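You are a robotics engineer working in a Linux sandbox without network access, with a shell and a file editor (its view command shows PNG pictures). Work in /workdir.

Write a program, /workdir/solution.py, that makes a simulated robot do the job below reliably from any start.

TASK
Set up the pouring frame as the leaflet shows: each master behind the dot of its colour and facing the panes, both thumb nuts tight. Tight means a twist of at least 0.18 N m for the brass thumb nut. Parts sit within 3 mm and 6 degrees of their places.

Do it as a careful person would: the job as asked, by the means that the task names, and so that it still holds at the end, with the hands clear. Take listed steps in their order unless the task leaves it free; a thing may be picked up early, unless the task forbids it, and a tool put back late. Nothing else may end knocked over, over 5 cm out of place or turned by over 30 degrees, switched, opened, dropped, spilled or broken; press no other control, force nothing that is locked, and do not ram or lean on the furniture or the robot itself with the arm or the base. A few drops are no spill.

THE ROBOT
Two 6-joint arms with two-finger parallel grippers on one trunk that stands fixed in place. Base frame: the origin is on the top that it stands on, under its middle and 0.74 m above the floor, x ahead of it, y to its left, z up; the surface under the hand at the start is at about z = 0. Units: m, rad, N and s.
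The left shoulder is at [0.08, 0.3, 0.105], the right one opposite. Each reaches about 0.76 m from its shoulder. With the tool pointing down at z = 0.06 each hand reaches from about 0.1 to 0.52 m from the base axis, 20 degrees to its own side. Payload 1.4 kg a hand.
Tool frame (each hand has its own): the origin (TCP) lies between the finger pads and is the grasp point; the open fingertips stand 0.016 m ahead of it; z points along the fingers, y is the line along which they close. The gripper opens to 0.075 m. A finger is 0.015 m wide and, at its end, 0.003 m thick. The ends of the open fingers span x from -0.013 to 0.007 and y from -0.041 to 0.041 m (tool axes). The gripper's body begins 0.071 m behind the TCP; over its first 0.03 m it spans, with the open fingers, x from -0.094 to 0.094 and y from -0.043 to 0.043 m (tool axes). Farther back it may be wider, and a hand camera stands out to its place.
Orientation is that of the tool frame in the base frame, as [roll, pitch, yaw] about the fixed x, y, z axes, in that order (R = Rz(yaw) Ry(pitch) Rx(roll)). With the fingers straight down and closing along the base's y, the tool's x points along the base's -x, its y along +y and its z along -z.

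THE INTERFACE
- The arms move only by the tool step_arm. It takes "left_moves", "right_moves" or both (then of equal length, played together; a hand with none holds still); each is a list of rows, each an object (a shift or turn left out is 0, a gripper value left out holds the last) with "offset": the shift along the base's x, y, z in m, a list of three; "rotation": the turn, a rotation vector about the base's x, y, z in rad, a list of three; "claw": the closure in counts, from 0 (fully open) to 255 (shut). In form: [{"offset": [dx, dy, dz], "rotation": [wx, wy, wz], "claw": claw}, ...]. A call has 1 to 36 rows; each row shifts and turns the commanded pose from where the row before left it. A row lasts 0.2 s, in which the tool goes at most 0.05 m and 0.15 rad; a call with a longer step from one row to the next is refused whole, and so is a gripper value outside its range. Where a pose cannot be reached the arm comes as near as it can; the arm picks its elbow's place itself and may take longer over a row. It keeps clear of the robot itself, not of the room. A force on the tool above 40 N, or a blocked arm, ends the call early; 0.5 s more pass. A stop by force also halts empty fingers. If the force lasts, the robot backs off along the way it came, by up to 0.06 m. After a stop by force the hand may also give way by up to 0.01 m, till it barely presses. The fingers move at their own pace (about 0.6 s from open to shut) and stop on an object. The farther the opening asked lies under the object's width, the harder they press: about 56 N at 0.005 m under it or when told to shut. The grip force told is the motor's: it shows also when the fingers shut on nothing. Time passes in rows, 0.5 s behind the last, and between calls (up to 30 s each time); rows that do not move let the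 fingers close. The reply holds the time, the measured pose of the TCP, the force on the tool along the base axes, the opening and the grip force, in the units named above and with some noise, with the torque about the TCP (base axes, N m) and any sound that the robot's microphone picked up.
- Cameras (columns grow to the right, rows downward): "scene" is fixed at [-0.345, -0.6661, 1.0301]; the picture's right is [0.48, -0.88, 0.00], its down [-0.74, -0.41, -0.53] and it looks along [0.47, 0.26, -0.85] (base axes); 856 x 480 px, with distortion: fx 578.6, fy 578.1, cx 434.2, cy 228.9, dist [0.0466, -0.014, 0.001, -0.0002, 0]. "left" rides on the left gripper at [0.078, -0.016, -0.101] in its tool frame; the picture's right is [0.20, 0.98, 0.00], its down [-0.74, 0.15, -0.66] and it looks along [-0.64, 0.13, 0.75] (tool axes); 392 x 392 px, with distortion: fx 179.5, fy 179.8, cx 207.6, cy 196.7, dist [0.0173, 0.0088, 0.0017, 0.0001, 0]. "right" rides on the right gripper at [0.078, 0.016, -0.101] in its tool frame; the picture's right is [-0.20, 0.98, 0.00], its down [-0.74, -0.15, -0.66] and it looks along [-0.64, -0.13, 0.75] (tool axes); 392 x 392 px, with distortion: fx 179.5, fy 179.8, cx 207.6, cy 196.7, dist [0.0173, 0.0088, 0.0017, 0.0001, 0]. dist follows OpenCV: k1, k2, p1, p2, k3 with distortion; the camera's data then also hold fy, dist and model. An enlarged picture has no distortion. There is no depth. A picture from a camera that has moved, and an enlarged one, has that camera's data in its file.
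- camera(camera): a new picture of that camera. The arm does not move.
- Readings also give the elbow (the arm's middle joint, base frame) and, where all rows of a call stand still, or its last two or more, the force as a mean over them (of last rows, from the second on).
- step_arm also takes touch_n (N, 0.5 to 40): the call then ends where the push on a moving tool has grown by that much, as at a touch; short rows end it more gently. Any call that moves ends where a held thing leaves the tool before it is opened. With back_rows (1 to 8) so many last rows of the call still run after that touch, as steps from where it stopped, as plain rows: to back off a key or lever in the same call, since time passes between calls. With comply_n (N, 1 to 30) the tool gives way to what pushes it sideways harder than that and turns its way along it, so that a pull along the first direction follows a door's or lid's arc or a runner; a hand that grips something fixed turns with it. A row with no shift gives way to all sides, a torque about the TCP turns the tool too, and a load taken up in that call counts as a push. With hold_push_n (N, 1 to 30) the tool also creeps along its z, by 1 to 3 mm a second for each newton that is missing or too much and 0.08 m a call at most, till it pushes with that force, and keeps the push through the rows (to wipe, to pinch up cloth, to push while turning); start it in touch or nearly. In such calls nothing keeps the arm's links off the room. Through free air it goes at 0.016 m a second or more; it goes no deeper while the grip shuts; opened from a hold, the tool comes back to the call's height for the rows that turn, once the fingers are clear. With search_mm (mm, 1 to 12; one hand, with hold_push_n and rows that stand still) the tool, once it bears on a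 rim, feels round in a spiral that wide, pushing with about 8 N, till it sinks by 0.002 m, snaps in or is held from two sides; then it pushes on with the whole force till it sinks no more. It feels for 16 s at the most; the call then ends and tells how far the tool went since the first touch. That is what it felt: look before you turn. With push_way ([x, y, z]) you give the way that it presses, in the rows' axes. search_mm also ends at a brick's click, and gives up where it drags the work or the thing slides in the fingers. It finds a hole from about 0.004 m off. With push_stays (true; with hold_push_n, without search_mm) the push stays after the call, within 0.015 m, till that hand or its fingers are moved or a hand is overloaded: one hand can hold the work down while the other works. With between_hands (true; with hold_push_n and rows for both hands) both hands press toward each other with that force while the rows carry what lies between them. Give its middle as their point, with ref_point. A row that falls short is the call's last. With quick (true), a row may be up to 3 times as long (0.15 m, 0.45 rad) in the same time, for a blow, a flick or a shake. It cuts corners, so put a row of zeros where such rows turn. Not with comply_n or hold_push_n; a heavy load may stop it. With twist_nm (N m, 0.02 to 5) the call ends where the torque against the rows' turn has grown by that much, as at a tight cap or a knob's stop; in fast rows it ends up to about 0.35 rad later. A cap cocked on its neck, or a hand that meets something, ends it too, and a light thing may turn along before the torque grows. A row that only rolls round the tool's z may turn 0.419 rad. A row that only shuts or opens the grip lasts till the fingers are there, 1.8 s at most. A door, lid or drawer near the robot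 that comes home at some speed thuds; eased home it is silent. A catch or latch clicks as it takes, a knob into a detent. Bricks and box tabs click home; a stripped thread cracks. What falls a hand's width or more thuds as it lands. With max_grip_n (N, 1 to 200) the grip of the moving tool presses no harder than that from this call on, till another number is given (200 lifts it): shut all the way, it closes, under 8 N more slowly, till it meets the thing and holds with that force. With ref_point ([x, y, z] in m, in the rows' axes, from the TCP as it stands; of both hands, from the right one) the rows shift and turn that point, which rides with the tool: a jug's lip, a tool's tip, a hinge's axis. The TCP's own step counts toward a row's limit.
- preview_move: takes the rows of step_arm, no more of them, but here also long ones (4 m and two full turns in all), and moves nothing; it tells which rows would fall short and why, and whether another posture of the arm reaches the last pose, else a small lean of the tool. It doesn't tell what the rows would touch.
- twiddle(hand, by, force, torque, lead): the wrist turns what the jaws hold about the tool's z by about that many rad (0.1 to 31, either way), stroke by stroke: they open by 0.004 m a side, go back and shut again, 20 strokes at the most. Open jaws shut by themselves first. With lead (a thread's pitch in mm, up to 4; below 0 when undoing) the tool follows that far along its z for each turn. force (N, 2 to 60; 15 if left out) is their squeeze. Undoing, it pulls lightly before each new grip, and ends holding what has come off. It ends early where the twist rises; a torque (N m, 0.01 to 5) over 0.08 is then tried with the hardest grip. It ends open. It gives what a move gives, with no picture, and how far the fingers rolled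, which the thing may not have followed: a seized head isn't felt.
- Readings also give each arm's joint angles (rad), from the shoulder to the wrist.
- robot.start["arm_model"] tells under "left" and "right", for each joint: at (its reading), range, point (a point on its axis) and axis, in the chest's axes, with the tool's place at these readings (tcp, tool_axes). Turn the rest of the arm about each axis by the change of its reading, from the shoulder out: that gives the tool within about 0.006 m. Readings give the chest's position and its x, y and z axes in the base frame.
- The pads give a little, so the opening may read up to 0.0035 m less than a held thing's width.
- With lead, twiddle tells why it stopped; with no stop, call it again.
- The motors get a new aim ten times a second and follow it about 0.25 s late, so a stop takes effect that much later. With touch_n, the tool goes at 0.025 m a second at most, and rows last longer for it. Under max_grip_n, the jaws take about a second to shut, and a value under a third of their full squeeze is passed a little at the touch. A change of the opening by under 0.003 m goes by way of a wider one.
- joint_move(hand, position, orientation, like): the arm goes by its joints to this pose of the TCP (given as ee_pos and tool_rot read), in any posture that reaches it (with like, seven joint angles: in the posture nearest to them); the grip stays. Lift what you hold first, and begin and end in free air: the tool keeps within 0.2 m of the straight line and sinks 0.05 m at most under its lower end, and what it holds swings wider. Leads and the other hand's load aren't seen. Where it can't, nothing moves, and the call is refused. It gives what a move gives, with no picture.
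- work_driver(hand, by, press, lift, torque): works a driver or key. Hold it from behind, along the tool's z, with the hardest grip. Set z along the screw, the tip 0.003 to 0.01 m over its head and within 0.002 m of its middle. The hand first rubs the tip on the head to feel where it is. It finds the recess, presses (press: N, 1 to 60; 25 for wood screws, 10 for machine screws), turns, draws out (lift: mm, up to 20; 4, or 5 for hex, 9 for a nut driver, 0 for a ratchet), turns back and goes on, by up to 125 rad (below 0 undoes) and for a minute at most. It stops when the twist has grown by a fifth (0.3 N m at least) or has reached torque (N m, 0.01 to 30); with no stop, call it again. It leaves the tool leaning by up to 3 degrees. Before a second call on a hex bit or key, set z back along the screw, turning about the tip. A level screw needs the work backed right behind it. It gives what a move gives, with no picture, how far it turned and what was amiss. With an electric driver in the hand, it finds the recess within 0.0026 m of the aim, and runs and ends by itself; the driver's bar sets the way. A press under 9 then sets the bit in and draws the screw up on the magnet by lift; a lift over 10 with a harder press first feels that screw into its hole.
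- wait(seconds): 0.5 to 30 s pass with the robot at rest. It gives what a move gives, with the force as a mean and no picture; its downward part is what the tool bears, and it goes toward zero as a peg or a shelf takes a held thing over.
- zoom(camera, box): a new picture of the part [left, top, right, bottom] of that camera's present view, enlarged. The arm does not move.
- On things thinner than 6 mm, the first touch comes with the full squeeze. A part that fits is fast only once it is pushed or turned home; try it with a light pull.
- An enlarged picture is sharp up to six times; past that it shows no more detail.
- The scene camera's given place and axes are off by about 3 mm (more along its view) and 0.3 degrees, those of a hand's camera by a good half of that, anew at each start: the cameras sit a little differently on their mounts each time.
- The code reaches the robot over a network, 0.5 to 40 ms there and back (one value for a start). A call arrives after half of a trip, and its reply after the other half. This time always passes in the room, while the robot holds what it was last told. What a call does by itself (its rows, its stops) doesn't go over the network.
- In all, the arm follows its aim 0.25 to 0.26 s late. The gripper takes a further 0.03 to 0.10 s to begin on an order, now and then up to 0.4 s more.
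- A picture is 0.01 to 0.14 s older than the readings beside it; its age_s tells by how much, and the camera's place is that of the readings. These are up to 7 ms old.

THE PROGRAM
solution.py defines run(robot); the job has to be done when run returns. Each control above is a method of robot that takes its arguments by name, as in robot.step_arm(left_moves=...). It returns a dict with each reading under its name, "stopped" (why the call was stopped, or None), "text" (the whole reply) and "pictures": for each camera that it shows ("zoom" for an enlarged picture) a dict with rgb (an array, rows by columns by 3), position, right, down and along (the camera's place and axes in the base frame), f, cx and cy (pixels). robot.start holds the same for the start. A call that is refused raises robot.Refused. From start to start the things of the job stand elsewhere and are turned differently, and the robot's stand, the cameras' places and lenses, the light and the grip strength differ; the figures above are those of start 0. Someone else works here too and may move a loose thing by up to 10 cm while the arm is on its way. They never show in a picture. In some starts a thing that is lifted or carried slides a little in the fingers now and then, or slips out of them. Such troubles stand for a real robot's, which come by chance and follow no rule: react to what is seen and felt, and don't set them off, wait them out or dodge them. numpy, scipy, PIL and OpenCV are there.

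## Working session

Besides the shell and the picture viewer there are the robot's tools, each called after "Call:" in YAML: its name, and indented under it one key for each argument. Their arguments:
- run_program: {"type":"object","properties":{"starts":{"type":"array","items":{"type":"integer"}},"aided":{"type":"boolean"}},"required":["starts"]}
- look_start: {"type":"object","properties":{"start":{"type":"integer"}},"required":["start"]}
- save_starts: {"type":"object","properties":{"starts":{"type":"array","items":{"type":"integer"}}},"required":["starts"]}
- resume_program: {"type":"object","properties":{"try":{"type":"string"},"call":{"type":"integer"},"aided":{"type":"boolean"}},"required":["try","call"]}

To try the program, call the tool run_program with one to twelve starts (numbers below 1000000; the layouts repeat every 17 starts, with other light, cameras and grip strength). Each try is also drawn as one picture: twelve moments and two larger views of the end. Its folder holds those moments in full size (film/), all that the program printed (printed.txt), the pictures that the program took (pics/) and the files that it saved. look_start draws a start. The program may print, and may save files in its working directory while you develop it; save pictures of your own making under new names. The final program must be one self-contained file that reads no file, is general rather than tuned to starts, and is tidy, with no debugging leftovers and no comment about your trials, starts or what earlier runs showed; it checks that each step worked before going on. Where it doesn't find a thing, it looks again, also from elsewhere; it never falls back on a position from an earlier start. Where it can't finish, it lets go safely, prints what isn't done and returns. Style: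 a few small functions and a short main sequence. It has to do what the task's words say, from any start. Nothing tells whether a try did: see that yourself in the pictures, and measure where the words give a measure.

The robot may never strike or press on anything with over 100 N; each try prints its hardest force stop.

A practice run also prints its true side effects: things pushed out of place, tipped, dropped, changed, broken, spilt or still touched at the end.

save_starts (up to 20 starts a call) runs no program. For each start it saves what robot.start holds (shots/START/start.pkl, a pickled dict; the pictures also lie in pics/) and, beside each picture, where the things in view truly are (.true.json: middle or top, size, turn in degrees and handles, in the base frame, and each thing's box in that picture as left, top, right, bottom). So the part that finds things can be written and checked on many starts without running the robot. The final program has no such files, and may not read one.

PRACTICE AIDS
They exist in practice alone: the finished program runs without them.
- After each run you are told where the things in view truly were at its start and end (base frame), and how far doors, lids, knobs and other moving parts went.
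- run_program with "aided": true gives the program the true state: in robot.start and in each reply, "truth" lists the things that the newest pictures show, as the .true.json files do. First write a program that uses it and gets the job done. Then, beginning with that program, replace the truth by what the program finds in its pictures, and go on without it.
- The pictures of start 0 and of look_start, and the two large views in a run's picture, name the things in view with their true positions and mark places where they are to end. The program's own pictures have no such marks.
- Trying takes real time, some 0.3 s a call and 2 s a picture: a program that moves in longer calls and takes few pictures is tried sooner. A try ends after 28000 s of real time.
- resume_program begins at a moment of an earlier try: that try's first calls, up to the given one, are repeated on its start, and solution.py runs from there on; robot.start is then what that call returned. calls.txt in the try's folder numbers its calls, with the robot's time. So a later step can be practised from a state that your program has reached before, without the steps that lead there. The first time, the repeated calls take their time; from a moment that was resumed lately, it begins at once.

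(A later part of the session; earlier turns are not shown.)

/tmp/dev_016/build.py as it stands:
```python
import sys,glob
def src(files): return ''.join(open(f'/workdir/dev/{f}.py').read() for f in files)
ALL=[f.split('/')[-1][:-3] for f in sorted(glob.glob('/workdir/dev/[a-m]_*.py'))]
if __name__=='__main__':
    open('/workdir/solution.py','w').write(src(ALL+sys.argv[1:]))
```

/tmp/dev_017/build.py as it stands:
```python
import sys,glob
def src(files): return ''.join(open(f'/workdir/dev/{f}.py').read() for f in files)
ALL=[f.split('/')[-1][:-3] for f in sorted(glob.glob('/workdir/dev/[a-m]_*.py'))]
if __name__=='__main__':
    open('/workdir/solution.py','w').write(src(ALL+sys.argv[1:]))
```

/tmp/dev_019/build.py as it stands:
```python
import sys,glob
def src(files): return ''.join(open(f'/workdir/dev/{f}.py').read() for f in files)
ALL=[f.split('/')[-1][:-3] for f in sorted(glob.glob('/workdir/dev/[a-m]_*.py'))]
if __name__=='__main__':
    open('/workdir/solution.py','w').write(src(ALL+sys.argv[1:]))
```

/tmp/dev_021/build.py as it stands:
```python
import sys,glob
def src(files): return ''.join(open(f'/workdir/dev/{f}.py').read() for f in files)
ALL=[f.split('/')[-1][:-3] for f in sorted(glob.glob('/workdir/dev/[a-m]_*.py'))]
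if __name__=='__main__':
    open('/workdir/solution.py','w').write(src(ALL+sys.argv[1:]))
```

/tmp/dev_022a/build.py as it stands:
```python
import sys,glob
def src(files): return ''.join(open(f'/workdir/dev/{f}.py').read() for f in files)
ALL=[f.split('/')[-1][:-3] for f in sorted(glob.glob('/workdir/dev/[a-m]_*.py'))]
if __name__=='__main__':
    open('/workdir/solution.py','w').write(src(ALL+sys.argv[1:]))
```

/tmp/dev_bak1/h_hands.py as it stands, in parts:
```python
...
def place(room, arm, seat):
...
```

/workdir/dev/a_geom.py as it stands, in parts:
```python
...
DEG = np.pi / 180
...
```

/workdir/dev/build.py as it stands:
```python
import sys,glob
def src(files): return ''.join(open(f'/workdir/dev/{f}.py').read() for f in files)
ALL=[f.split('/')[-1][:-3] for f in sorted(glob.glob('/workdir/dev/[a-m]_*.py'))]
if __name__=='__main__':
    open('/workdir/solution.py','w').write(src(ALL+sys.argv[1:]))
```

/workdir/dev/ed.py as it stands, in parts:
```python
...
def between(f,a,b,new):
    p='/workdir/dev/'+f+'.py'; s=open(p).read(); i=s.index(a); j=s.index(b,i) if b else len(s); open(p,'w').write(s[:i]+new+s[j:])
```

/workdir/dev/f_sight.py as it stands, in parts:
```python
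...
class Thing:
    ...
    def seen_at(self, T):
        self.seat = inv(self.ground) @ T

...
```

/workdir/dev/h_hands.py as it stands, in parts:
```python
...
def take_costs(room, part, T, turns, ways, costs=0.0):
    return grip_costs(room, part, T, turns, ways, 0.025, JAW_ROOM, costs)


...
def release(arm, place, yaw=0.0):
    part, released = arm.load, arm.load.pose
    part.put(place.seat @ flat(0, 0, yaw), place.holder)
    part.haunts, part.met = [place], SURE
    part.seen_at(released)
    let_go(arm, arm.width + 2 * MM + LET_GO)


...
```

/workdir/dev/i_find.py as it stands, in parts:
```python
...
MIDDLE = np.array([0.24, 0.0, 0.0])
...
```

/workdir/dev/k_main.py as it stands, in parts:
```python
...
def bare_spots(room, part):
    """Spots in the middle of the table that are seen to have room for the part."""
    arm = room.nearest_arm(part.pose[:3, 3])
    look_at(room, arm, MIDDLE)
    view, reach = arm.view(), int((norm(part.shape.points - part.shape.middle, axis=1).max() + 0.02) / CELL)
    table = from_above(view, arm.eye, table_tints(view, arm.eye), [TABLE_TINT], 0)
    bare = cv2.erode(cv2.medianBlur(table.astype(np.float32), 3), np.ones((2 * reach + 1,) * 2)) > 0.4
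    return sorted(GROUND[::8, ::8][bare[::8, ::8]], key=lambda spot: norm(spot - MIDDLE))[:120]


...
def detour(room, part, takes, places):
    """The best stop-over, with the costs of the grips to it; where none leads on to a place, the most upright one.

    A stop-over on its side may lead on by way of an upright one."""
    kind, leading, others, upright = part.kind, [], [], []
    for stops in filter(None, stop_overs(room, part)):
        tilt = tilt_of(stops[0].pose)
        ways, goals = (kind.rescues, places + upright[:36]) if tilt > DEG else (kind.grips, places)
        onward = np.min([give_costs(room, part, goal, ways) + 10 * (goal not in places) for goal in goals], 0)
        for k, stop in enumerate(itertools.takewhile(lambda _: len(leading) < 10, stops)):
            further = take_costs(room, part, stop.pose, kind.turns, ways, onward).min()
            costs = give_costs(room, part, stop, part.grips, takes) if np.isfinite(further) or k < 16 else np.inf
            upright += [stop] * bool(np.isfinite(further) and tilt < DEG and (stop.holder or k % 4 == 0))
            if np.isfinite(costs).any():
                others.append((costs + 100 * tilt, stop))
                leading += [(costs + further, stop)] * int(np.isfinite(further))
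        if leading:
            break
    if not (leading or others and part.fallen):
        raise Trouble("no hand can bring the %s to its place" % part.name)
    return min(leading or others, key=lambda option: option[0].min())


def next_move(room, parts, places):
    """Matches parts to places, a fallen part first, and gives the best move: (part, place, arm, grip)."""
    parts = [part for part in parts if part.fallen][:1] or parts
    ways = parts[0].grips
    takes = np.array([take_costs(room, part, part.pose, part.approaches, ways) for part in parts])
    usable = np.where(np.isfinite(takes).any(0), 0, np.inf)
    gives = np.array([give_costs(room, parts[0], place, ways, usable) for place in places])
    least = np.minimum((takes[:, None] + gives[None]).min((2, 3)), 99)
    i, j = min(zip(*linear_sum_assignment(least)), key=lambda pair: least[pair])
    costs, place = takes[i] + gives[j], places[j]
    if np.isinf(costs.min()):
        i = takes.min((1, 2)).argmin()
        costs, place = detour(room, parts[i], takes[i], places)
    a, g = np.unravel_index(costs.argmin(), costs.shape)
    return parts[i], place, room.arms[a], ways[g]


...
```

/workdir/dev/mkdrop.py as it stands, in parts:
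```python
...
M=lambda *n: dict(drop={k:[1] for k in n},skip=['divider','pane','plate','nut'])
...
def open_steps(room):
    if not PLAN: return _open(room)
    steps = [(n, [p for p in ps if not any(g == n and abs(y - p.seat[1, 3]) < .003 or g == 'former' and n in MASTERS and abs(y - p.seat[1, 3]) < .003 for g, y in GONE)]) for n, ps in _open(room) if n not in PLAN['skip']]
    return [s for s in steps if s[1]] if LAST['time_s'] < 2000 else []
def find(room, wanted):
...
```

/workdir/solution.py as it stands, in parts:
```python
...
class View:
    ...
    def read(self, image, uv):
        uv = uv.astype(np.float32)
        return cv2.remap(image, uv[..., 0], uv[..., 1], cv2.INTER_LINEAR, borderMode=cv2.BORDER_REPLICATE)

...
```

```bash
cd /workdir; python3 - <<'E'
import sys; sys.path.insert(0,'/workdir/dev'); from ed import *
between('mkdrop',"D=dict(","L=[","""MS=['gold','silver','copper','teal']
D=dict(drop={'divider':[1,2,3],'plate':[1]},skip=['pane','nut','former']+MS)
D2=dict(drop={'divider':[1,3]},skip=['pane','nut','plate'])
U=dict(drop={'plate':[1]},skip=['former','divider','pane']+MS,undo=1)
P={0:D,3:D,12:D,5:D2,14:U,15:dict(U,drop={}),8:F,4:M('gold','copper','teal'),11:M('silver','gold','teal'),9:M('silver','copper','teal'),16:M('silver','gold','copper')}
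""")
sub('mkdrop',"LAST['time_s'] < 2000","LAST['time_s'] < 1800")
E
python3 dev/mkdrop.py; python3 dev/build.py z_util y_aid y_drop; python3 -c "
import os; os.chdir('/tmp'); exec(open('/workdir/solution.py').read()); print('ok')"; timeout 100 python3 dev/fuzz.py 0.1 6 7 2>&1 | tail -12 | cut -c1-200
```

```text
ok
--- seed 6
```

```bash
cd /workdir; (timeout 280 python3 -u dev/fuzz.py 0.1 6 2>&1 | tail -12 | cut -c1-200) > /tmp/o1 & timeout 280 python3 -u dev/fuzz.py 0.1 7 8 9 2>&1 | tail -22 | cut -c1-200; wait; cat /tmp/o1
```

```text
{'watch_load': 2, 'find': 1, 'set_down': 1} 6s
--- seed 8
Trying again, as the frame is not where it was seen.
Trying again, as the frame is not where it was seen.
Trying again, as the plate slipped out of the fingers.
Trying again, as the frame is not where it was seen.
Trying again, as the frame is not where it was seen.
Trying again, as no hand can bring the nut to its place.
Trying again, as no hand can bring the nut to its place.
Trying again, as the nut is not where it was seen.
Trying again, as no hand can bring the nut to its place.
Trying again, as no hand can bring the nut to its place.
Trying again, as no hand can bring the nut to its place.
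Trying again, as no hand can bring the nut to its place.
Trying again, as no hand can bring the nut to its place.
Stopped, as the parts do not come to stand in their places. Not done: tightening the nuts.
{'watch_load': 10, 'find': 6, 'set_down': 2, 'is_in_a_haunt': 2, 'is_seen_from_above': 1, 'detour': 7, 'bare_spots': 7, 'examine': 1} 218s
--- seed 9
Trying again, as the plate slipped out of the fingers.
Trying again, as the frame is not where it was seen.
Trying again, as no hand can bring the nut to its place.
Trying again, as no hand can bring the nut to its place.
--- seed 6
Trying again, as a former may be out of its hole.
Trying again, as the master board is not where it was seen.
Trying again, as the master board is not where it was seen.
Trying again, as the copper slipped out of the fingers.
Trying again, as the former slipped out of the fingers.
Trying again, as the former slipped out of the fingers.
```

```bash
cd /workdir; python3 - <<'E'
import sys; sys.path.insert(0,'/workdir/dev'); from ed import *
sub('k_main',"and tilt < DEG and (stop.holder or k % 4 == 0))","and tilt < DEG and not kind.round and (stop.holder or k % 6 == 0))")
E
(timeout 280 python3 -u dev/fake.py 9 10 0 1 3 4 5 2>&1 | cut -c1-260) > /tmp/o1 & timeout 280 python3 -u dev/fake.py 6 7 8 11 12 14 15 16 2>&1 | cut -c1-260; wait; cat /tmp/o1
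```

```text
6 fo:L7 fo:L14 fo:L14 fo:R7 si:R29 go:R15 co:R15 te:R7 di:L15 di:L7 di:L7 pa:R29 pa:R29 pl:L15 nu:R15 RELAY0 nu:R0 nu:L15 R7x13 L0x13 28s
7 fo:R7 fo:L14 fo:L29 fo:R14 [back 64] si:R29 go:L15 co:R15 te:R7 di:L15 di:L7 di:L7 pa:R29 pa:R29 pl:L15 nu:R15 RELAY0 nu:R0 nu:L15 R7x13 L0x13 25s
8 fo:L0 fo:L7 fo:L14 fo:L14 si:L29 go:L7 co:R29 te:R15 di:L7 di:L7 di:L7 pa:L37 pa:R37 pl:L15 nu:R22 RELAY0 nu:R0 nu:L15 L7x13 L0x13 27s
11 fo:L0 fo:L14 fo:L14 fo:R22 si:L7 go:L15 co:L29 te:R15 di:L15 di:L7 di:L7 pa:L29 pa:L37 pl:L15 nu:R22 nu:L29 L0x13 L7x13 20s
12 fo:L0 fo:L0 fo:L14 fo:L14 si:R45 go:L15 co:R29 te:R15 di:L7 di:L7 di:L7 pa:R37 pa:R37 pl:L22 nu:L22 nu:R14 L15x9 L7x13 23s
14 fo:R29 fo:R22 fo:L14 fo:R22 si:L7 [frame 4 @0/125] go:L7 co:L22 te:R15 di:L7 di:L7 di:L0 pa:L22 pa:L37 pl:L15 nu:R22 RELAY0 nu:R0 nu:L15 L0x13 L7x13 25s
15 fo:R7 fo:R15 fo:R14 fo:R14 si:R29 go:R7 co:R7 te:R0 di:L29 di:L22 di:L15 pa:R22 pa:R22 pl:L22 nu:R7 nu:R22 R7x13 L7x12 12s
16 fo:R7 fo:L14 fo:R29 fo:L14 si:L7 go:L7 co:L7 te:R7 di:L7 di:L7 di:L0 pa:L29 pa:L37 pl:L7 nu:L22 nu:R22 L0x13 L7x13 11s
9 fo:L7 fo:R7 fo:R14 fo:L7 si:R29 go:R15 co:R7 te:R0 di:R15 di:R15 di:L15 pa:R22 pa:R22 pl:L22 nu:R15 nu:R22 L7x12 R7x13 23s
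10 fo:L14 fo:R29 fo:L37 fo:R37 si:L7 go:L7 co:L0 te:L29 di:L15 di:L7 di:L0 pa:L22 pa:L29 pl:L7 nu:R22 RELAY0 nu:R29 nu:L15 L7x13 L7x12 20s
0 fo:R0 fo:R14 fo:R22 fo:R37 si:R0 go:R7 co:R7 te:R0 di:R15 di:R7 di:R7 pa:R15 pa:R29 pl:R0 nu:R15 nu:R7 R0x13 16s
1 fo:R7 fo:R22 fo:R14 fo:R15 [back 43] [back 42] si:R29 go:R15 co:R15 te:R7 di:L15 di:L7 di:L7 pa:R29 pa:R29 pl:L15 nu:R15 RELAY0 nu:R7 nu:L15 R7x12 L0x13 27s
3 fo:R7 fo:R15 fo:L14 fo:R14 [back 60] [back 57] si:R29 go:R15 co:R15 te:R7 di:L15 di:L15 di:L7 pa:R22 pa:R29 pl:L15 nu:R15 nu:R29 L7x13 R7x13 21s
4 fo:L0 fo:L14 fo:L14 fo:R22 si:L29 go:L7 co:L29 te:R15 di:L15 di:L15 di:L7 pa:L29 pa:R37 pl:L7 nu:R22 nu:L22 L7x13 22s
5 fo:L0 fo:R0 fo:L14 fo:R14 si:R29 go:R15 co:R7 te:R7 di:L15 di:L15 di:L7 pa:R22 pa:R22 pl:L7 nu:R29 nu:R14 R7x13 L0x13 23s
```

```bash
cd /workdir; python3 - <<'E'
import sys; sys.path.insert(0,'/workdir/dev'); from ed import *
sub('k_main',"norm(spot - MIDDLE))[:120]","norm(spot - MIDDLE))[:120 + 60 * room.attempt]")
E
(timeout 200 python3 -u dev/fuzz.py 0.1 9 2>&1 | tail -12 | cut -c1-200) > /tmp/o1 & timeout 200 python3 -u dev/fuzz.py 0.1 8 2>&1 | tail -22 | cut -c1-200; wait; cat /tmp/o1
```

```text
--- seed 8
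Trying again, as the frame is not where it was seen.
Trying again, as the frame is not where it was seen.
Trying again, as the plate slipped out of the fingers.
Trying again, as the frame is not where it was seen.
Trying again, as the frame is not where it was seen.
Trying again, as no hand can bring the nut to its place.
Trying again, as no hand can bring the nut to its place.
Trying again, as the nut is not where it was seen.
Trying again, as no hand can bring the nut to its place.
Trying again, as no hand can bring the nut to its place.
Trying again, as no hand can bring the nut to its place.
--- seed 9
Trying again, as the plate slipped out of the fingers.
Trying again, as the frame is not where it was seen.
Trying again, as no hand can bring the nut to its place.
Trying again, as no hand can bring the nut to its place.
Trying again, as no hand can bring the nut to its place.
Trying again, as no hand can bring the nut to its place.
Trying again, as no hand can bring the nut to its place.
Trying again, as the nut slipped out of the fingers.
The pouring frame is set up.
{'is_in_a_haunt': 2, 'is_seen_from_above': 1, 'find': 2, 'detour': 6, 'bare_spots': 6, 'examine': 1, 'tighten': 2, 'height_error': 2, 'set_down': 1} 167s
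```

```bash
cd /workdir; python3 - <<'E'
import sys; sys.path.insert(0,'/workdir/dev'); from ed import *
sub('k_main',"take_costs(room, part, part.pose, part.approaches, ways)","take_costs(room, part, part.ground @ part.anchor, part.approaches, ways)")
sub('h_hands',"""    part.seen_at(released)
    let_go""","""    part.seen_at(released if place.holder else part.pose)
    let_go""")
E
(timeout 200 python3 -u dev/fuzz.py 0.1 9 2>&1 | tail -12 | cut -c1-200) > /tmp/o1 & timeout 200 python3 -u dev/fuzz.py 0.1 8 2>&1 | tail -22 | cut -c1-200; wait; cat /tmp/o1; python3 dev/build.py z_util y_aid y_drop
```

```text
--- seed 8
Trying again, as the frame is not where it was seen.
Trying again, as the frame is not where it was seen.
Trying again, as the plate slipped out of the fingers.
Trying again, as the frame is not where it was seen.
Trying again, as the frame is not where it was seen.
Trying again, as the nut is not where it was seen.
Stopped, as the parts do not come to stand in their places. Not done: tightening the nuts.
{'watch_load': 8, 'find': 5, 'is_in_a_haunt': 2, 'is_seen_from_above': 1, 'examine': 1, 'set_down': 1} 23s
--- seed 9
Trying again, as the plate slipped out of the fingers.
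Trying again, as the frame is not where it was seen.
Trying again, as the nut is not where it was seen.
The pouring frame is set up.
{'is_in_a_haunt': 2, 'is_seen_from_above': 1, 'find': 2, 'detour': 1, 'bare_spots': 1, 'examine': 1, 'tighten': 2, 'height_error': 2, 'set_down': 1} 11s
```

Call:
run_program:
  starts: [0,3,12,5,14,15,8,4,11,9,16]
  aided: true

```text
start 0: the program ran to its end; ended at 1253 s after 742 calls; force stops 0; side effects: none; picture: runs/024_start0/film.png
truly, at the start (base frame, m): pouring frame middle [0.26, -0.265, 0.056], turned -87.0 degrees; brass sprue former middle [0.051, -0.441, 0.011], turned -60.0 degrees; silver signet master middle [0.263, -0.589, 0.026], turned -86.0 degrees; brass sprue former middle [0.106, -0.666, 0.011], turned 41.0 degrees; gold band master middle [0.257, -0.501, 0.025], turned -86.0 degrees; brass sprue former middle [0.422, -0.74, 0.011], turned -14.0 degrees; copper stone master middle [0.267, -0.633, 0.029], turned -86.0 degrees; brass sprue former middle [0.048, -0.511, 0.011], turned -15.0 degrees; teal heart master middle [0.26, -0.545, 0.025], turned -86.0 degrees; aluminium divider middle [0.273, -0.068, 0.044], turned 6.0 degrees; aluminium divider middle [0.328, -0.062, 0.044], turned 6.0 degrees; aluminium divider middle [0.382, -0.056, 0.044], turned 6.0 degrees; clear pane middle [0.355, -0.584, 0.04], turned -90.0 degrees; clear pane middle [0.397, -0.585, 0.04], turned -90.0 degrees; blue top plate middle [0.378, -0.325, 0.005], turned -98.0 degrees; brass thumb nut middle [0.216, -0.706, 0.008], turned -89.0 degrees
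truly, at the end (base frame, m): pouring frame middle [0.26, -0.265, 0.056], turned -87.0 degrees; silver signet master middle [0.263, -0.589, 0.026], turned -86.0 degrees; brass sprue former middle [0.106, -0.666, 0.011], turned 41.0 degrees; gold band master middle [0.257, -0.501, 0.025], turned -86.0 degrees; brass sprue former middle [0.422, -0.74, 0.011], turned -14.0 degrees; copper stone master middle [0.267, -0.633, 0.029], turned -86.0 degrees; teal heart master middle [0.26, -0.545, 0.025], turned -86.0 degrees; aluminium divider middle [0.26, -0.266, 0.046], turned 93.0 degrees; aluminium divider middle [0.25, -0.241, 0.019], turned -32.0 degrees; aluminium divider middle [0.426, -0.307, 0.003], turned -7.0 degrees; clear pane middle [0.355, -0.584, 0.04], turned -90.0 degrees; clear pane middle [0.397, -0.585, 0.04], turned -90.0 degrees; blue top plate middle [0.26, -0.266, 0.091], turned 93.0 degrees; brass thumb nut middle [0.216, -0.706, 0.008], turned -89.0 degrees; brass thumb nut middle [0.265, -0.721, 0.008], turned -31.0 degrees; green signet pattern middle [0.212, 0.445, 0.026], turned 0.0 degrees
The pouring frame is set up.

start 3: the program ran to its end; ended at 1861 s after 1186 calls; force stops 0; side effects: none; picture: runs/024_start3/film.png
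truly, at the start (base frame, m): pouring frame middle [0.331, 0.064, 0.056], turned -95.0 degrees; brass sprue former middle [0.323, -0.41, 0.011], turned 168.0 degrees; silver signet master middle [0.317, -0.232, 0.026], turned -90.0 degrees; brass sprue former middle [0.408, -0.428, 0.011], turned 30.0 degrees; gold band master middle [0.317, -0.144, 0.025], turned -90.0 degrees; brass sprue former middle [0.119, -0.136, 0.011], turned -43.0 degrees; copper stone master middle [0.317, -0.276, 0.029], turned -90.0 degrees; brass sprue former middle [0.531, -0.251, 0.011], turned 89.0 degrees; teal heart master middle [0.317, -0.188, 0.025], turned -90.0 degrees; aluminium divider middle [0.254, 0.296, 0.044], turned -18.0 degrees; aluminium divider middle [0.306, 0.279, 0.044], turned -18.0 degrees; aluminium divider middle [0.358, 0.262, 0.044], turned -18.0 degrees; clear pane middle [0.397, -0.213, 0.04], turned -87.0 degrees; clear pane middle [0.439, -0.21, 0.04], turned -87.0 degrees; blue top plate middle [0.432, 0.038, 0.005], turned -88.0 degrees; brass thumb nut middle [0.238, -0.367, 0.008], turned 64.0 degrees
truly, at the end (base frame, m): pouring frame middle [0.331, 0.064, 0.056], turned -95.0 degrees; brass sprue former middle [0.323, -0.41, 0.011], turned 168.0 degrees; silver signet master middle [0.317, -0.232, 0.026], turned -90.0 degrees; brass sprue former middle [0.408, -0.428, 0.011], turned 30.0 degrees; gold band master middle [0.317, -0.144, 0.025], turned -90.0 degrees; brass sprue former middle [0.119, -0.136, 0.011], turned -43.0 degrees; copper stone master middle [0.317, -0.276, 0.029], turned -90.0 degrees; brass sprue former middle [0.531, -0.251, 0.011], turned 89.0 degrees; teal heart master middle [0.317, -0.188, 0.025], turned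 -90.0 degrees; aluminium divider middle [0.385, 0.102, 0.012], turned -8.0 degrees; aluminium divider middle [0.337, 0.224, 0.003], turned -108.0 degrees; aluminium divider middle [0.327, 0.015, 0.046], turned 86.0 degrees; clear pane middle [0.397, -0.213, 0.04], turned -87.0 degrees; clear pane middle [0.439, -0.21, 0.04], turned -87.0 degrees; blue top plate middle [0.331, 0.064, 0.091], turned -95.0 degrees; brass thumb nut middle [0.238, -0.367, 0.008], turned 64.0 degrees
The pouring frame is set up.

start 12: the program ran to its end; ended at 1185 s after 772 calls; force stops 0; side effects: none; picture: runs/024_start12/film.png
truly, at the start (base frame, m): pouring frame middle [0.36, 0.134, 0.056], turned -89.0 degrees; brass sprue former middle [0.499, 0.138, 0.011], turned 51.0 degrees; silver signet master middle [0.316, -0.167, 0.026], turned -90.0 degrees; brass sprue former middle [0.262, 0.109, 0.011], turned 18.0 degrees; gold band master middle [0.316, -0.079, 0.025], turned -90.0 degrees; brass sprue former middle [0.284, 0.006, 0.011], turned 105.0 degrees; copper stone master middle [0.316, -0.211, 0.029], turned -90.0 degrees; brass sprue former middle [0.203, -0.073, 0.011], turned 42.0 degrees; teal heart master middle [0.316, -0.123, 0.025], turned -90.0 degrees; aluminium divider middle [0.165, 0.235, 0.044], turned -32.0 degrees; aluminium divider middle [0.212, 0.206, 0.044], turned -32.0 degrees; aluminium divider middle [0.258, 0.177, 0.044], turned -32.0 degrees; clear pane middle [0.402, -0.191, 0.04], turned -101.0 degrees; clear pane middle [0.443, -0.199, 0.04], turned -101.0 degrees; blue top plate middle [0.447, 0.12, 0.005], turned -90.0 degrees; brass thumb nut middle [0.139, -0.192, 0.008], turned -87.0 degrees
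truly, at the end (base frame, m): pouring frame middle [0.36, 0.134, 0.056], turned -89.0 degrees; brass sprue former middle [0.499, 0.138, 0.011], turned 51.0 degrees; silver signet master middle [0.316, -0.167, 0.026], turned -90.0 degrees; brass sprue former middle [0.262, 0.109, 0.011], turned 18.0 degrees; gold band master middle [0.316, -0.079, 0.025], turned -90.0 degrees; brass sprue former middle [0.284, 0.006, 0.011], turned 105.0 degrees; copper stone master middle [0.316, -0.211, 0.029], turned -90.0 degrees; brass sprue former middle [0.203, -0.073, 0.011], turned 42.0 degrees; teal heart master middle [0.316, -0.123, 0.025], turned -90.0 degrees; aluminium divider middle [0.222, 0.025, 0.003], turned -126.0 degrees; aluminium divider middle [0.36, 0.134, 0.046], turned 91.0 degrees; aluminium divider middle [0.36, 0.084, 0.046], turned -90.0 degrees; clear pane middle [0.402, -0.191, 0.04], turned -101.0 degrees; clear pane middle [0.443, -0.199, 0.04], turned -101.0 degrees; blue top plate middle [0.36, 0.133, 0.091], turned -90.0 degrees; brass thumb nut middle [0.139, -0.192, 0.008], turned -87.0 degrees
The pouring frame is set up.

start 5: the program ran to its end; ended at 1858 s after 1300 calls; force stops 0; side effects: none; picture: runs/024_start5/film.png
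truly, at the start (base frame, m): pouring frame middle [0.29, 0.046, 0.056], turned -88.0 degrees; brass sprue former middle [0.334, -0.313, 0.011], turned 119.0 degrees; silver signet master middle [0.3, -0.22, 0.026], turned -97.0 degrees; brass sprue former middle [0.174, 0.054, 0.011], turned -148.0 degrees; gold band master middle [0.311, -0.132, 0.025], turned -97.0 degrees; brass sprue former middle [0.489, -0.321, 0.011], turned 100.0 degrees; copper stone master middle [0.295, -0.263, 0.029], turned -97.0 degrees; brass sprue former middle [0.445, 0.014, 0.011], turned -34.0 degrees; teal heart master middle [0.306, -0.176, 0.025], turned -97.0 degrees; aluminium divider middle [0.305, 0.234, 0.044], turned -2.0 degrees; aluminium divider middle [0.36, 0.232, 0.044], turned -2.0 degrees; clear pane middle [0.454, -0.179, 0.04], turned -86.0 degrees; clear pane middle [0.496, -0.177, 0.04], turned -86.0 degrees; blue top plate middle [0.47, 0.238, 0.005], turned 84.0 degrees; brass thumb nut middle [0.155, -0.213, 0.008], turned 144.0 degrees; brass thumb nut middle [0.323, -0.39, 0.008], turned -90.0 degrees
truly, at the end (base frame, m): pouring frame middle [0.29, 0.046, 0.056], turned -88.0 degrees; brass sprue former middle [0.291, 0.021, 0.02], turned -14.0 degrees; silver signet master middle [0.287, 0.122, 0.043], turned -88.0 degrees; brass sprue former middle [0.29, 0.071, 0.02], turned 25.0 degrees; gold band master middle [0.29, 0.071, 0.042], turned -88.0 degrees; brass sprue former middle [0.293, -0.029, 0.02], turned -64.0 degrees; copper stone master middle [0.291, 0.021, 0.046], turned -88.0 degrees; teal heart master middle [0.293, -0.029, 0.042], turned -88.0 degrees; aluminium divider middle [0.104, 0.278, 0.003], turned 81.0 degrees; aluminium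 divider middle [0.292, -0.004, 0.046], turned 93.0 degrees; aluminium divider middle [0.09, -0.09, 0.04], turned 28.0 degrees; clear pane middle [0.454, -0.179, 0.04], turned -86.0 degrees; clear pane middle [0.496, -0.177, 0.04], turned -86.0 degrees; blue top plate middle [0.47, 0.238, 0.005], turned 84.0 degrees; brass thumb nut middle [0.155, -0.213, 0.008], turned 144.0 degrees; brass thumb nut middle [0.323, -0.39, 0.008], turned -90.0 degrees
The pouring frame is set up.

start 14: the program ran to its end; ended at 1186 s after 604 calls; force stops 0; side effects: none; picture: runs/024_start14/film.png
truly, at the start (base frame, m): pouring frame middle [0.33, 0.171, 0.056], turned -92.0 degrees; brass sprue former middle [0.507, -0.139, 0.011], turned -141.0 degrees; silver signet master middle [0.3, -0.096, 0.026], turned -93.0 degrees; brass sprue former middle [0.061, -0.164, 0.011], turned -115.0 degrees; gold band master middle [0.305, -0.009, 0.025], turned -93.0 degrees; brass sprue former middle [0.497, 0.013, 0.011], turned -115.0 degrees; copper stone master middle [0.298, -0.14, 0.029], turned -93.0 degrees; brass sprue former middle [0.448, -0.297, 0.011], turned 174.0 degrees; teal heart master middle [0.303, -0.052, 0.025], turned -93.0 degrees; aluminium divider middle [0.197, 0.398, 0.044], turned -21.0 degrees; aluminium divider middle [0.249, 0.378, 0.044], turned -21.0 degrees; aluminium divider middle [0.3, 0.359, 0.044], turned -21.0 degrees; clear pane middle [0.385, -0.091, 0.04], turned -95.0 degrees; clear pane middle [0.427, -0.095, 0.04], turned -95.0 degrees; blue top plate middle [0.473, 0.205, 0.005], turned -91.0 degrees; knurled gland nut middle [0.338, -0.469, 0.042], turned -90.0 degrees
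truly, at the end (base frame, m): pouring frame middle [0.329, 0.171, 0.056], turned -92.0 degrees; brass sprue former middle [0.061, -0.164, 0.011], turned -115.0 degrees; gold band master middle [0.305, -0.009, 0.025], turned -93.0 degrees; teal heart master middle [0.303, -0.052, 0.025], turned -93.0 degrees; aluminium divider middle [0.197, 0.398, 0.044], turned -21.0 degrees; aluminium divider middle [0.249, 0.378, 0.044], turned -21.0 degrees; aluminium divider middle [0.3, 0.359, 0.044], turned -21.0 degrees; blue top plate middle [0.329, 0.171, 0.091], turned -92.0 degrees; brass thumb nut middle [0.325, 0.062, 0.104], turned 100.0 degrees; brass thumb nut middle [0.334, 0.28, 0.104], turned -20.0 degrees; brass strainer middle [0.19, -0.445, 0.024], turned -90.0 degrees; valve parts board middle [0.262, -0.469, 0.01], turned -90.0 degrees; wax runner middle [0.279, 0.504, 0.009], turned -70.0 degrees; divider board middle [0.249, 0.378, 0.008], turned -111.0 degrees; wax runner middle [0.279, 0.605, 0.009], turned -90.0 degrees; twin nozzle head middle [0.297, -0.651, 0.03], turned -90.0 degrees
Trying again, as the nut does not come tight on the plate.
The pouring frame is set up.

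start 15: the program ran to its end; ended at 1011 s after 503 calls; force stops 0; side effects: none; picture: runs/024_start15/film.png
truly, at the start (base frame, m): pouring frame middle [0.357, -0.026, 0.056], turned -87.0 degrees; brass sprue former middle [0.472, -0.075, 0.011], turned -34.0 degrees; silver signet master middle [0.317, -0.298, 0.026], turned -92.0 degrees; brass sprue former middle [0.122, -0.196, 0.011], turned -25.0 degrees; gold band master middle [0.32, -0.21, 0.025], turned -92.0 degrees; brass sprue former middle [0.194, -0.22, 0.011], turned 87.0 degrees; copper stone master middle [0.316, -0.342, 0.029], turned -92.0 degrees; brass sprue former middle [0.455, -0.127, 0.011], turned 121.0 degrees; teal heart master middle [0.319, -0.254, 0.025], turned -92.0 degrees; aluminium divider middle [0.354, 0.171, 0.044], turned 7.0 degrees; aluminium divider middle [0.409, 0.178, 0.044], turned 7.0 degrees; aluminium divider middle [0.463, 0.185, 0.044], turned 7.0 degrees; clear pane middle [0.4, -0.325, 0.04], turned -94.0 degrees; clear pane middle [0.442, -0.328, 0.04], turned -94.0 degrees; blue top plate middle [0.163, -0.005, 0.005], turned 69.0 degrees; brass thumb nut middle [0.16, -0.411, 0.008], turned -57.0 degrees
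truly, at the end (base frame, m): pouring frame middle [0.356, -0.026, 0.056], turned -87.0 degrees; brass sprue former middle [0.472, -0.075, 0.011], turned -34.0 degrees; silver signet master middle [0.317, -0.298, 0.026], turned -92.0 degrees; brass sprue former middle [0.122, -0.196, 0.011], turned -25.0 degrees; gold band master middle [0.32, -0.21, 0.025], turned -92.0 degrees; brass sprue former middle [0.194, -0.22, 0.011], turned 87.0 degrees; copper stone master middle [0.316, -0.342, 0.029], turned -92.0 degrees; brass sprue former middle [0.455, -0.127, 0.011], turned 121.0 degrees; teal heart master middle [0.319, -0.254, 0.025], turned -92.0 degrees; aluminium divider middle [0.354, 0.171, 0.044], turned 7.0 degrees; aluminium divider middle [0.409, 0.178, 0.044], turned 7.0 degrees; aluminium divider middle [0.463, 0.185, 0.044], turned 7.0 degrees; clear pane middle [0.4, -0.325, 0.04], turned -94.0 degrees; clear pane middle [0.442, -0.328, 0.04], turned -94.0 degrees; blue top plate middle [0.356, -0.026, 0.091], turned 93.0 degrees; brass thumb nut middle [0.361, -0.135, 0.104], turned -135.0 degrees
The pouring frame is set up.

start 8: the program ran to its end; ended at 1265 s after 716 calls; force stops 0; side effects: none; picture: runs/024_start8/film.png
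truly, at the start (base frame, m): pouring frame middle [0.322, 0.177, 0.056], turned -92.0 degrees; brass sprue former middle [0.122, -0.054, 0.011], turned -81.0 degrees; silver signet master middle [0.331, -0.119, 0.026], turned -90.0 degrees; brass sprue former middle [0.398, 0.066, 0.011], turned 82.0 degrees; gold band master middle [0.331, -0.031, 0.025], turned -90.0 degrees; brass sprue former middle [0.242, 0.134, 0.011], turned 8.0 degrees; copper stone master middle [0.331, -0.163, 0.029], turned -90.0 degrees; brass sprue former middle [0.244, 0.038, 0.011], turned 54.0 degrees; teal heart master middle [0.331, -0.075, 0.025], turned -90.0 degrees; aluminium divider middle [0.26, 0.393, 0.044], turned 8.0 degrees; aluminium divider middle [0.314, 0.401, 0.044], turned 8.0 degrees; aluminium divider middle [0.369, 0.408, 0.044], turned 8.0 degrees; clear pane middle [0.398, -0.135, 0.04], turned -94.0 degrees; clear pane middle [0.44, -0.138, 0.04], turned -94.0 degrees; blue top plate middle [0.447, 0.17, 0.005], turned -90.0 degrees; brass thumb nut middle [0.282, -0.282, 0.008], turned -106.0 degrees
truly, at the end (base frame, m): pouring frame middle [0.322, 0.177, 0.056], turned -92.0 degrees; brass sprue former middle [0.321, 0.152, 0.02], turned -44.0 degrees; brass sprue former middle [0.323, 0.202, 0.02], turned 47.0 degrees; brass sprue former middle [0.325, 0.252, 0.02], turned 114.0 degrees; aluminium divider middle [0.26, 0.393, 0.044], turned 8.0 degrees; aluminium divider middle [0.314, 0.401, 0.044], turned 8.0 degrees; aluminium divider middle [0.369, 0.408, 0.044], turned 8.0 degrees; blue top plate middle [0.322, 0.177, 0.091], turned -92.0 degrees; brass thumb nut middle [0.326, 0.286, 0.11], turned -10.0 degrees; wax runner middle [0.279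, 0.504, 0.009], turned -70.0 degrees; wax runner middle [0.279, 0.605, 0.009], turned -90.0 degrees; divider board middle [0.314, 0.401, 0.008], turned -82.0 degrees
The pouring frame is set up.

start 4: the program ran to its end; ended at 1242 s after 706 calls; force stops 0; side effects: none; picture: runs/024_start4/film.png
truly, at the start (base frame, m): pouring frame middle [0.346, 0.177, 0.056], turned -95.0 degrees; brass sprue former middle [0.519, -0.187, 0.011], turned 146.0 degrees; silver signet master middle [0.315, -0.101, 0.026], turned -85.0 degrees; brass sprue former middle [0.13, -0.09, 0.011], turned -171.0 degrees; gold band master middle [0.308, -0.014, 0.025], turned -85.0 degrees; brass sprue former middle [0.24, 0.11, 0.011], turned -81.0 degrees; copper stone master middle [0.319, -0.145, 0.029], turned -85.0 degrees; brass sprue former middle [0.165, 0.092, 0.011], turned -11.0 degrees; teal heart master middle [0.312, -0.057, 0.025], turned -85.0 degrees; aluminium divider middle [0.341, 0.39, 0.044], turned -11.0 degrees; aluminium divider middle [0.395, 0.38, 0.044], turned -11.0 degrees; aluminium divider middle [0.449, 0.369, 0.044], turned -11.0 degrees; clear pane middle [0.388, -0.1, 0.04], turned -94.0 degrees; clear pane middle [0.43, -0.104, 0.04], turned -94.0 degrees; blue top plate middle [0.468, 0.189, 0.005], turned -89.0 degrees; brass thumb nut middle [0.131, -0.157, 0.008], turned -117.0 degrees
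truly, at the end (base frame, m): pouring frame middle [0.346, 0.177, 0.056], turned -95.0 degrees; brass sprue former middle [0.348, 0.202, 0.02], turned 111.0 degrees; silver signet master middle [0.353, 0.253, 0.043], turned 85.0 degrees; brass sprue former middle [0.353, 0.252, 0.02], turned 65.0 degrees; gold band master middle [0.358, 0.04, 0.016], turned 121.0 degrees; copper stone master middle [0.376, 0.136, 0.02], turned -9.0 degrees; brass sprue former middle [0.344, 0.153, 0.02], turned 29.0 degrees; teal heart master middle [0.352, -0.035, 0.003], turned 29.0 degrees; aluminium divider middle [0.341, 0.39, 0.044], turned -11.0 degrees; aluminium divider middle [0.395, 0.38, 0.044], turned -11.0 degrees; aluminium divider middle [0.449, 0.369, 0.044], turned -11.0 degrees; clear pane middle [0.388, -0.1, 0.04], turned -94.0 degrees; clear pane middle [0.43, -0.104, 0.04], turned -94.0 degrees; blue top plate middle [0.468, 0.189, 0.005], turned -89.0 degrees; brass thumb nut middle [0.131, -0.157, 0.008], turned -117.0 degrees; brass thumb nut middle [0.211, -0.268, 0.008], turned -52.0 degrees
The pouring frame is set up.

start 11: the program ran to its end; ended at 1202 s after 730 calls; force stops 0; side effects: none; picture: runs/024_start11/film.png
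truly, at the start (base frame, m): pouring frame middle [0.346, 0.172, 0.056], turned -85.0 degrees; brass sprue former middle [0.492, -0.081, 0.011], turned -37.0 degrees; silver signet master middle [0.31, -0.09, 0.026], turned -86.0 degrees; brass sprue former middle [0.254, 0.218, 0.011], turned 93.0 degrees; gold band master middle [0.303, -0.002, 0.025], turned -86.0 degrees; brass sprue former middle [0.264, 0.137, 0.011], turned -39.0 degrees; copper stone master middle [0.314, -0.134, 0.029], turned -86.0 degrees; brass sprue former middle [0.189, -0.026, 0.011], turned -39.0 degrees; teal heart master middle [0.307, -0.046, 0.025], turned -86.0 degrees; aluminium divider middle [0.287, 0.388, 0.044], turned 7.0 degrees; aluminium divider middle [0.342, 0.395, 0.044], turned 7.0 degrees; clear pane middle [0.397, -0.107, 0.04], turned -92.0 degrees; clear pane middle [0.439, -0.109, 0.04], turned -92.0 degrees; blue top plate middle [0.455, 0.197, 0.005], turned -93.0 degrees; brass thumb nut middle [0.268, -0.215, 0.008], turned 146.0 degrees; brass thumb nut middle [0.331, -0.257, 0.008], turned 57.0 degrees
truly, at the end (base frame, m): pouring frame middle [0.346, 0.172, 0.056], turned -85.0 degrees; brass sprue former middle [0.348, 0.147, 0.02], turned -107.0 degrees; silver signet master middle [0.354, 0.119, 0.02], turned 110.0 degrees; brass sprue former middle [0.353, 0.097, 0.02], turned -66.0 degrees; gold band master middle [0.344, 0.196, 0.042], turned -84.0 degrees; brass sprue former middle [0.338, 0.246, 0.02], turned 12.0 degrees; copper stone master middle [0.347, 0.146, 0.046], turned -85.0 degrees; brass sprue former middle [0.343, 0.197, 0.02], turned 86.0 degrees; teal heart master middle [0.064, -0.065, 0.003], turned -18.0 degrees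; aluminium divider middle [0.232, 0.382, 0.044], turned 7.0 degrees; aluminium divider middle [0.287, 0.388, 0.044], turned 7.0 degrees; aluminium divider middle [0.342, 0.395, 0.044], turned 7.0 degrees; clear pane middle [0.397, -0.107, 0.04], turned -92.0 degrees; clear pane middle [0.439, -0.109, 0.04], turned -92.0 degrees; blue top plate middle [0.455, 0.197, 0.005], turned -93.0 degrees; brass thumb nut middle [0.268, -0.215, 0.008], turned 146.0 degrees
The pouring frame is set up.

start 9: the program ran to its end; ended at 1152 s after 918 calls; force stops 0; side effects: none; picture: runs/024_start9/film.png
truly, at the start (base frame, m): pouring frame middle [0.354, -0.017, 0.056], turned -87.0 degrees; brass sprue former middle [0.271, -0.129, 0.011], turned -107.0 degrees; silver signet master middle [0.247, -0.337, 0.026], turned -77.0 degrees; brass sprue former middle [0.454, -0.124, 0.011], turned 8.0 degrees; gold band master middle [0.228, -0.251, 0.025], turned -77.0 degrees; brass sprue former middle [0.383, -0.523, 0.011], turned -169.0 degrees; copper stone master middle [0.256, -0.38, 0.029], turned -77.0 degrees; brass sprue former middle [0.211, -0.07, 0.011], turned -159.0 degrees; teal heart master middle [0.237, -0.294, 0.025], turned -77.0 degrees; aluminium divider middle [0.149, 0.131, 0.044], turned -32.0 degrees; aluminium divider middle [0.195, 0.102, 0.044], turned -32.0 degrees; aluminium divider middle [0.242, 0.073, 0.044], turned -32.0 degrees; clear pane middle [0.391, -0.322, 0.04], turned -80.0 degrees; clear pane middle [0.432, -0.315, 0.04], turned -80.0 degrees; blue top plate middle [0.47, 0.038, 0.005], turned -95.0 degrees; brass thumb nut middle [0.196, -0.462, 0.008], turned -117.0 degrees
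truly, at the end (base frame, m): pouring frame middle [0.354, -0.017, 0.056], turned -87.0 degrees; brass sprue former middle [0.358, -0.092, 0.02], turned -133.0 degrees; silver signet master middle [0.225, -0.371, 0.018], turned -69.0 degrees; brass sprue former middle [0.355, -0.042, 0.02], turned -65.0 degrees; gold band master middle [0.353, 0.008, 0.042], turned -87.0 degrees; brass sprue former middle [0.35, 0.058, 0.02], turned -90.0 degrees; copper stone master middle [0.355, -0.042, 0.046], turned 91.0 degrees; brass sprue former middle [0.353, 0.008, 0.02], turned -141.0 degrees; teal heart master middle [0.358, -0.092, 0.042], turned 93.0 degrees; clear pane middle [0.391, -0.322, 0.04], turned -80.0 degrees; clear pane middle [0.432, -0.315, 0.04], turned -80.0 degrees; blue top plate middle [0.47, 0.038, 0.005], turned -95.0 degrees; brass thumb nut middle [0.196, -0.462, 0.008], turned -117.0 degrees; brass thumb nut middle [0.412, -0.467, 0.008], turned -92.0 degrees; brass strainer middle [0.19, -0.645, 0.024], turned -90.0 degrees; valve spring middle [0.19, -0.693, 0.026], turned -90.0 degrees
The pouring frame is set up.

start 16: the program ran to its end; ended at 1702 s after 1210 calls; force stops 0; side effects: none; picture: runs/024_start16/film.png
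truly, at the start (base frame, m): pouring frame middle [0.307, 0.158, 0.056], turned -97.0 degrees; brass sprue former middle [0.347, -0.208, 0.011], turned -111.0 degrees; silver signet master middle [0.187, -0.017, 0.026], turned -96.0 degrees; brass sprue former middle [0.218, 0.275, 0.011], turned 160.0 degrees; gold band master middle [0.196, 0.07, 0.025], turned -96.0 degrees; brass sprue former middle [0.294, -0.141, 0.011], turned -108.0 degrees; copper stone master middle [0.182, -0.061, 0.029], turned -96.0 degrees; teal heart master middle [0.192, 0.026, 0.025], turned -96.0 degrees; aluminium divider middle [0.204, 0.409, 0.044], turned -9.0 degrees; aluminium divider middle [0.258, 0.4, 0.044], turned -9.0 degrees; aluminium divider middle [0.313, 0.391, 0.044], turned -9.0 degrees; clear pane middle [0.433, -0.108, 0.04], turned -79.0 degrees; clear pane middle [0.475, -0.099, 0.04], turned -79.0 degrees; blue top plate middle [0.417, 0.154, 0.005], turned -94.0 degrees; brass thumb nut middle [0.344, -0.125, 0.008], turned -58.0 degrees; brass thumb nut middle [0.211, -0.179, 0.008], turned 171.0 degrees
truly, at the end (base frame, m): pouring frame middle [0.307, 0.158, 0.056], turned -97.0 degrees; brass sprue former middle [0.31, 0.183, 0.02], turned -130.0 degrees; brass sprue former middle [0.316, 0.233, 0.02], turned 156.0 degrees; gold band master middle [0.31, 0.183, 0.042], turned -97.0 degrees; brass sprue former middle [0.298, 0.083, 0.02], turned -83.0 degrees; copper stone master middle [0.306, 0.133, 0.046], turned 81.0 degrees; brass sprue former middle [0.304, 0.133, 0.02], turned 23.0 degrees; teal heart master middle [0.298, 0.082, 0.042], turned -97.0 degrees; aluminium divider middle [0.204, 0.409, 0.044], turned -9.0 degrees; aluminium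 divider middle [0.258, 0.4, 0.044], turned -9.0 degrees; aluminium divider middle [0.313, 0.391, 0.044], turned -9.0 degrees; clear pane middle [0.433, -0.108, 0.04], turned -79.0 degrees; clear pane middle [0.475, -0.099, 0.04], turned -79.0 degrees; blue top plate middle [0.417, 0.154, 0.005], turned -94.0 degrees; brass thumb nut middle [0.344, -0.125, 0.008], turned -58.0 degrees; brass thumb nut middle [0.211, -0.179, 0.008], turned 171.0 degrees
The pouring frame is set up.
```

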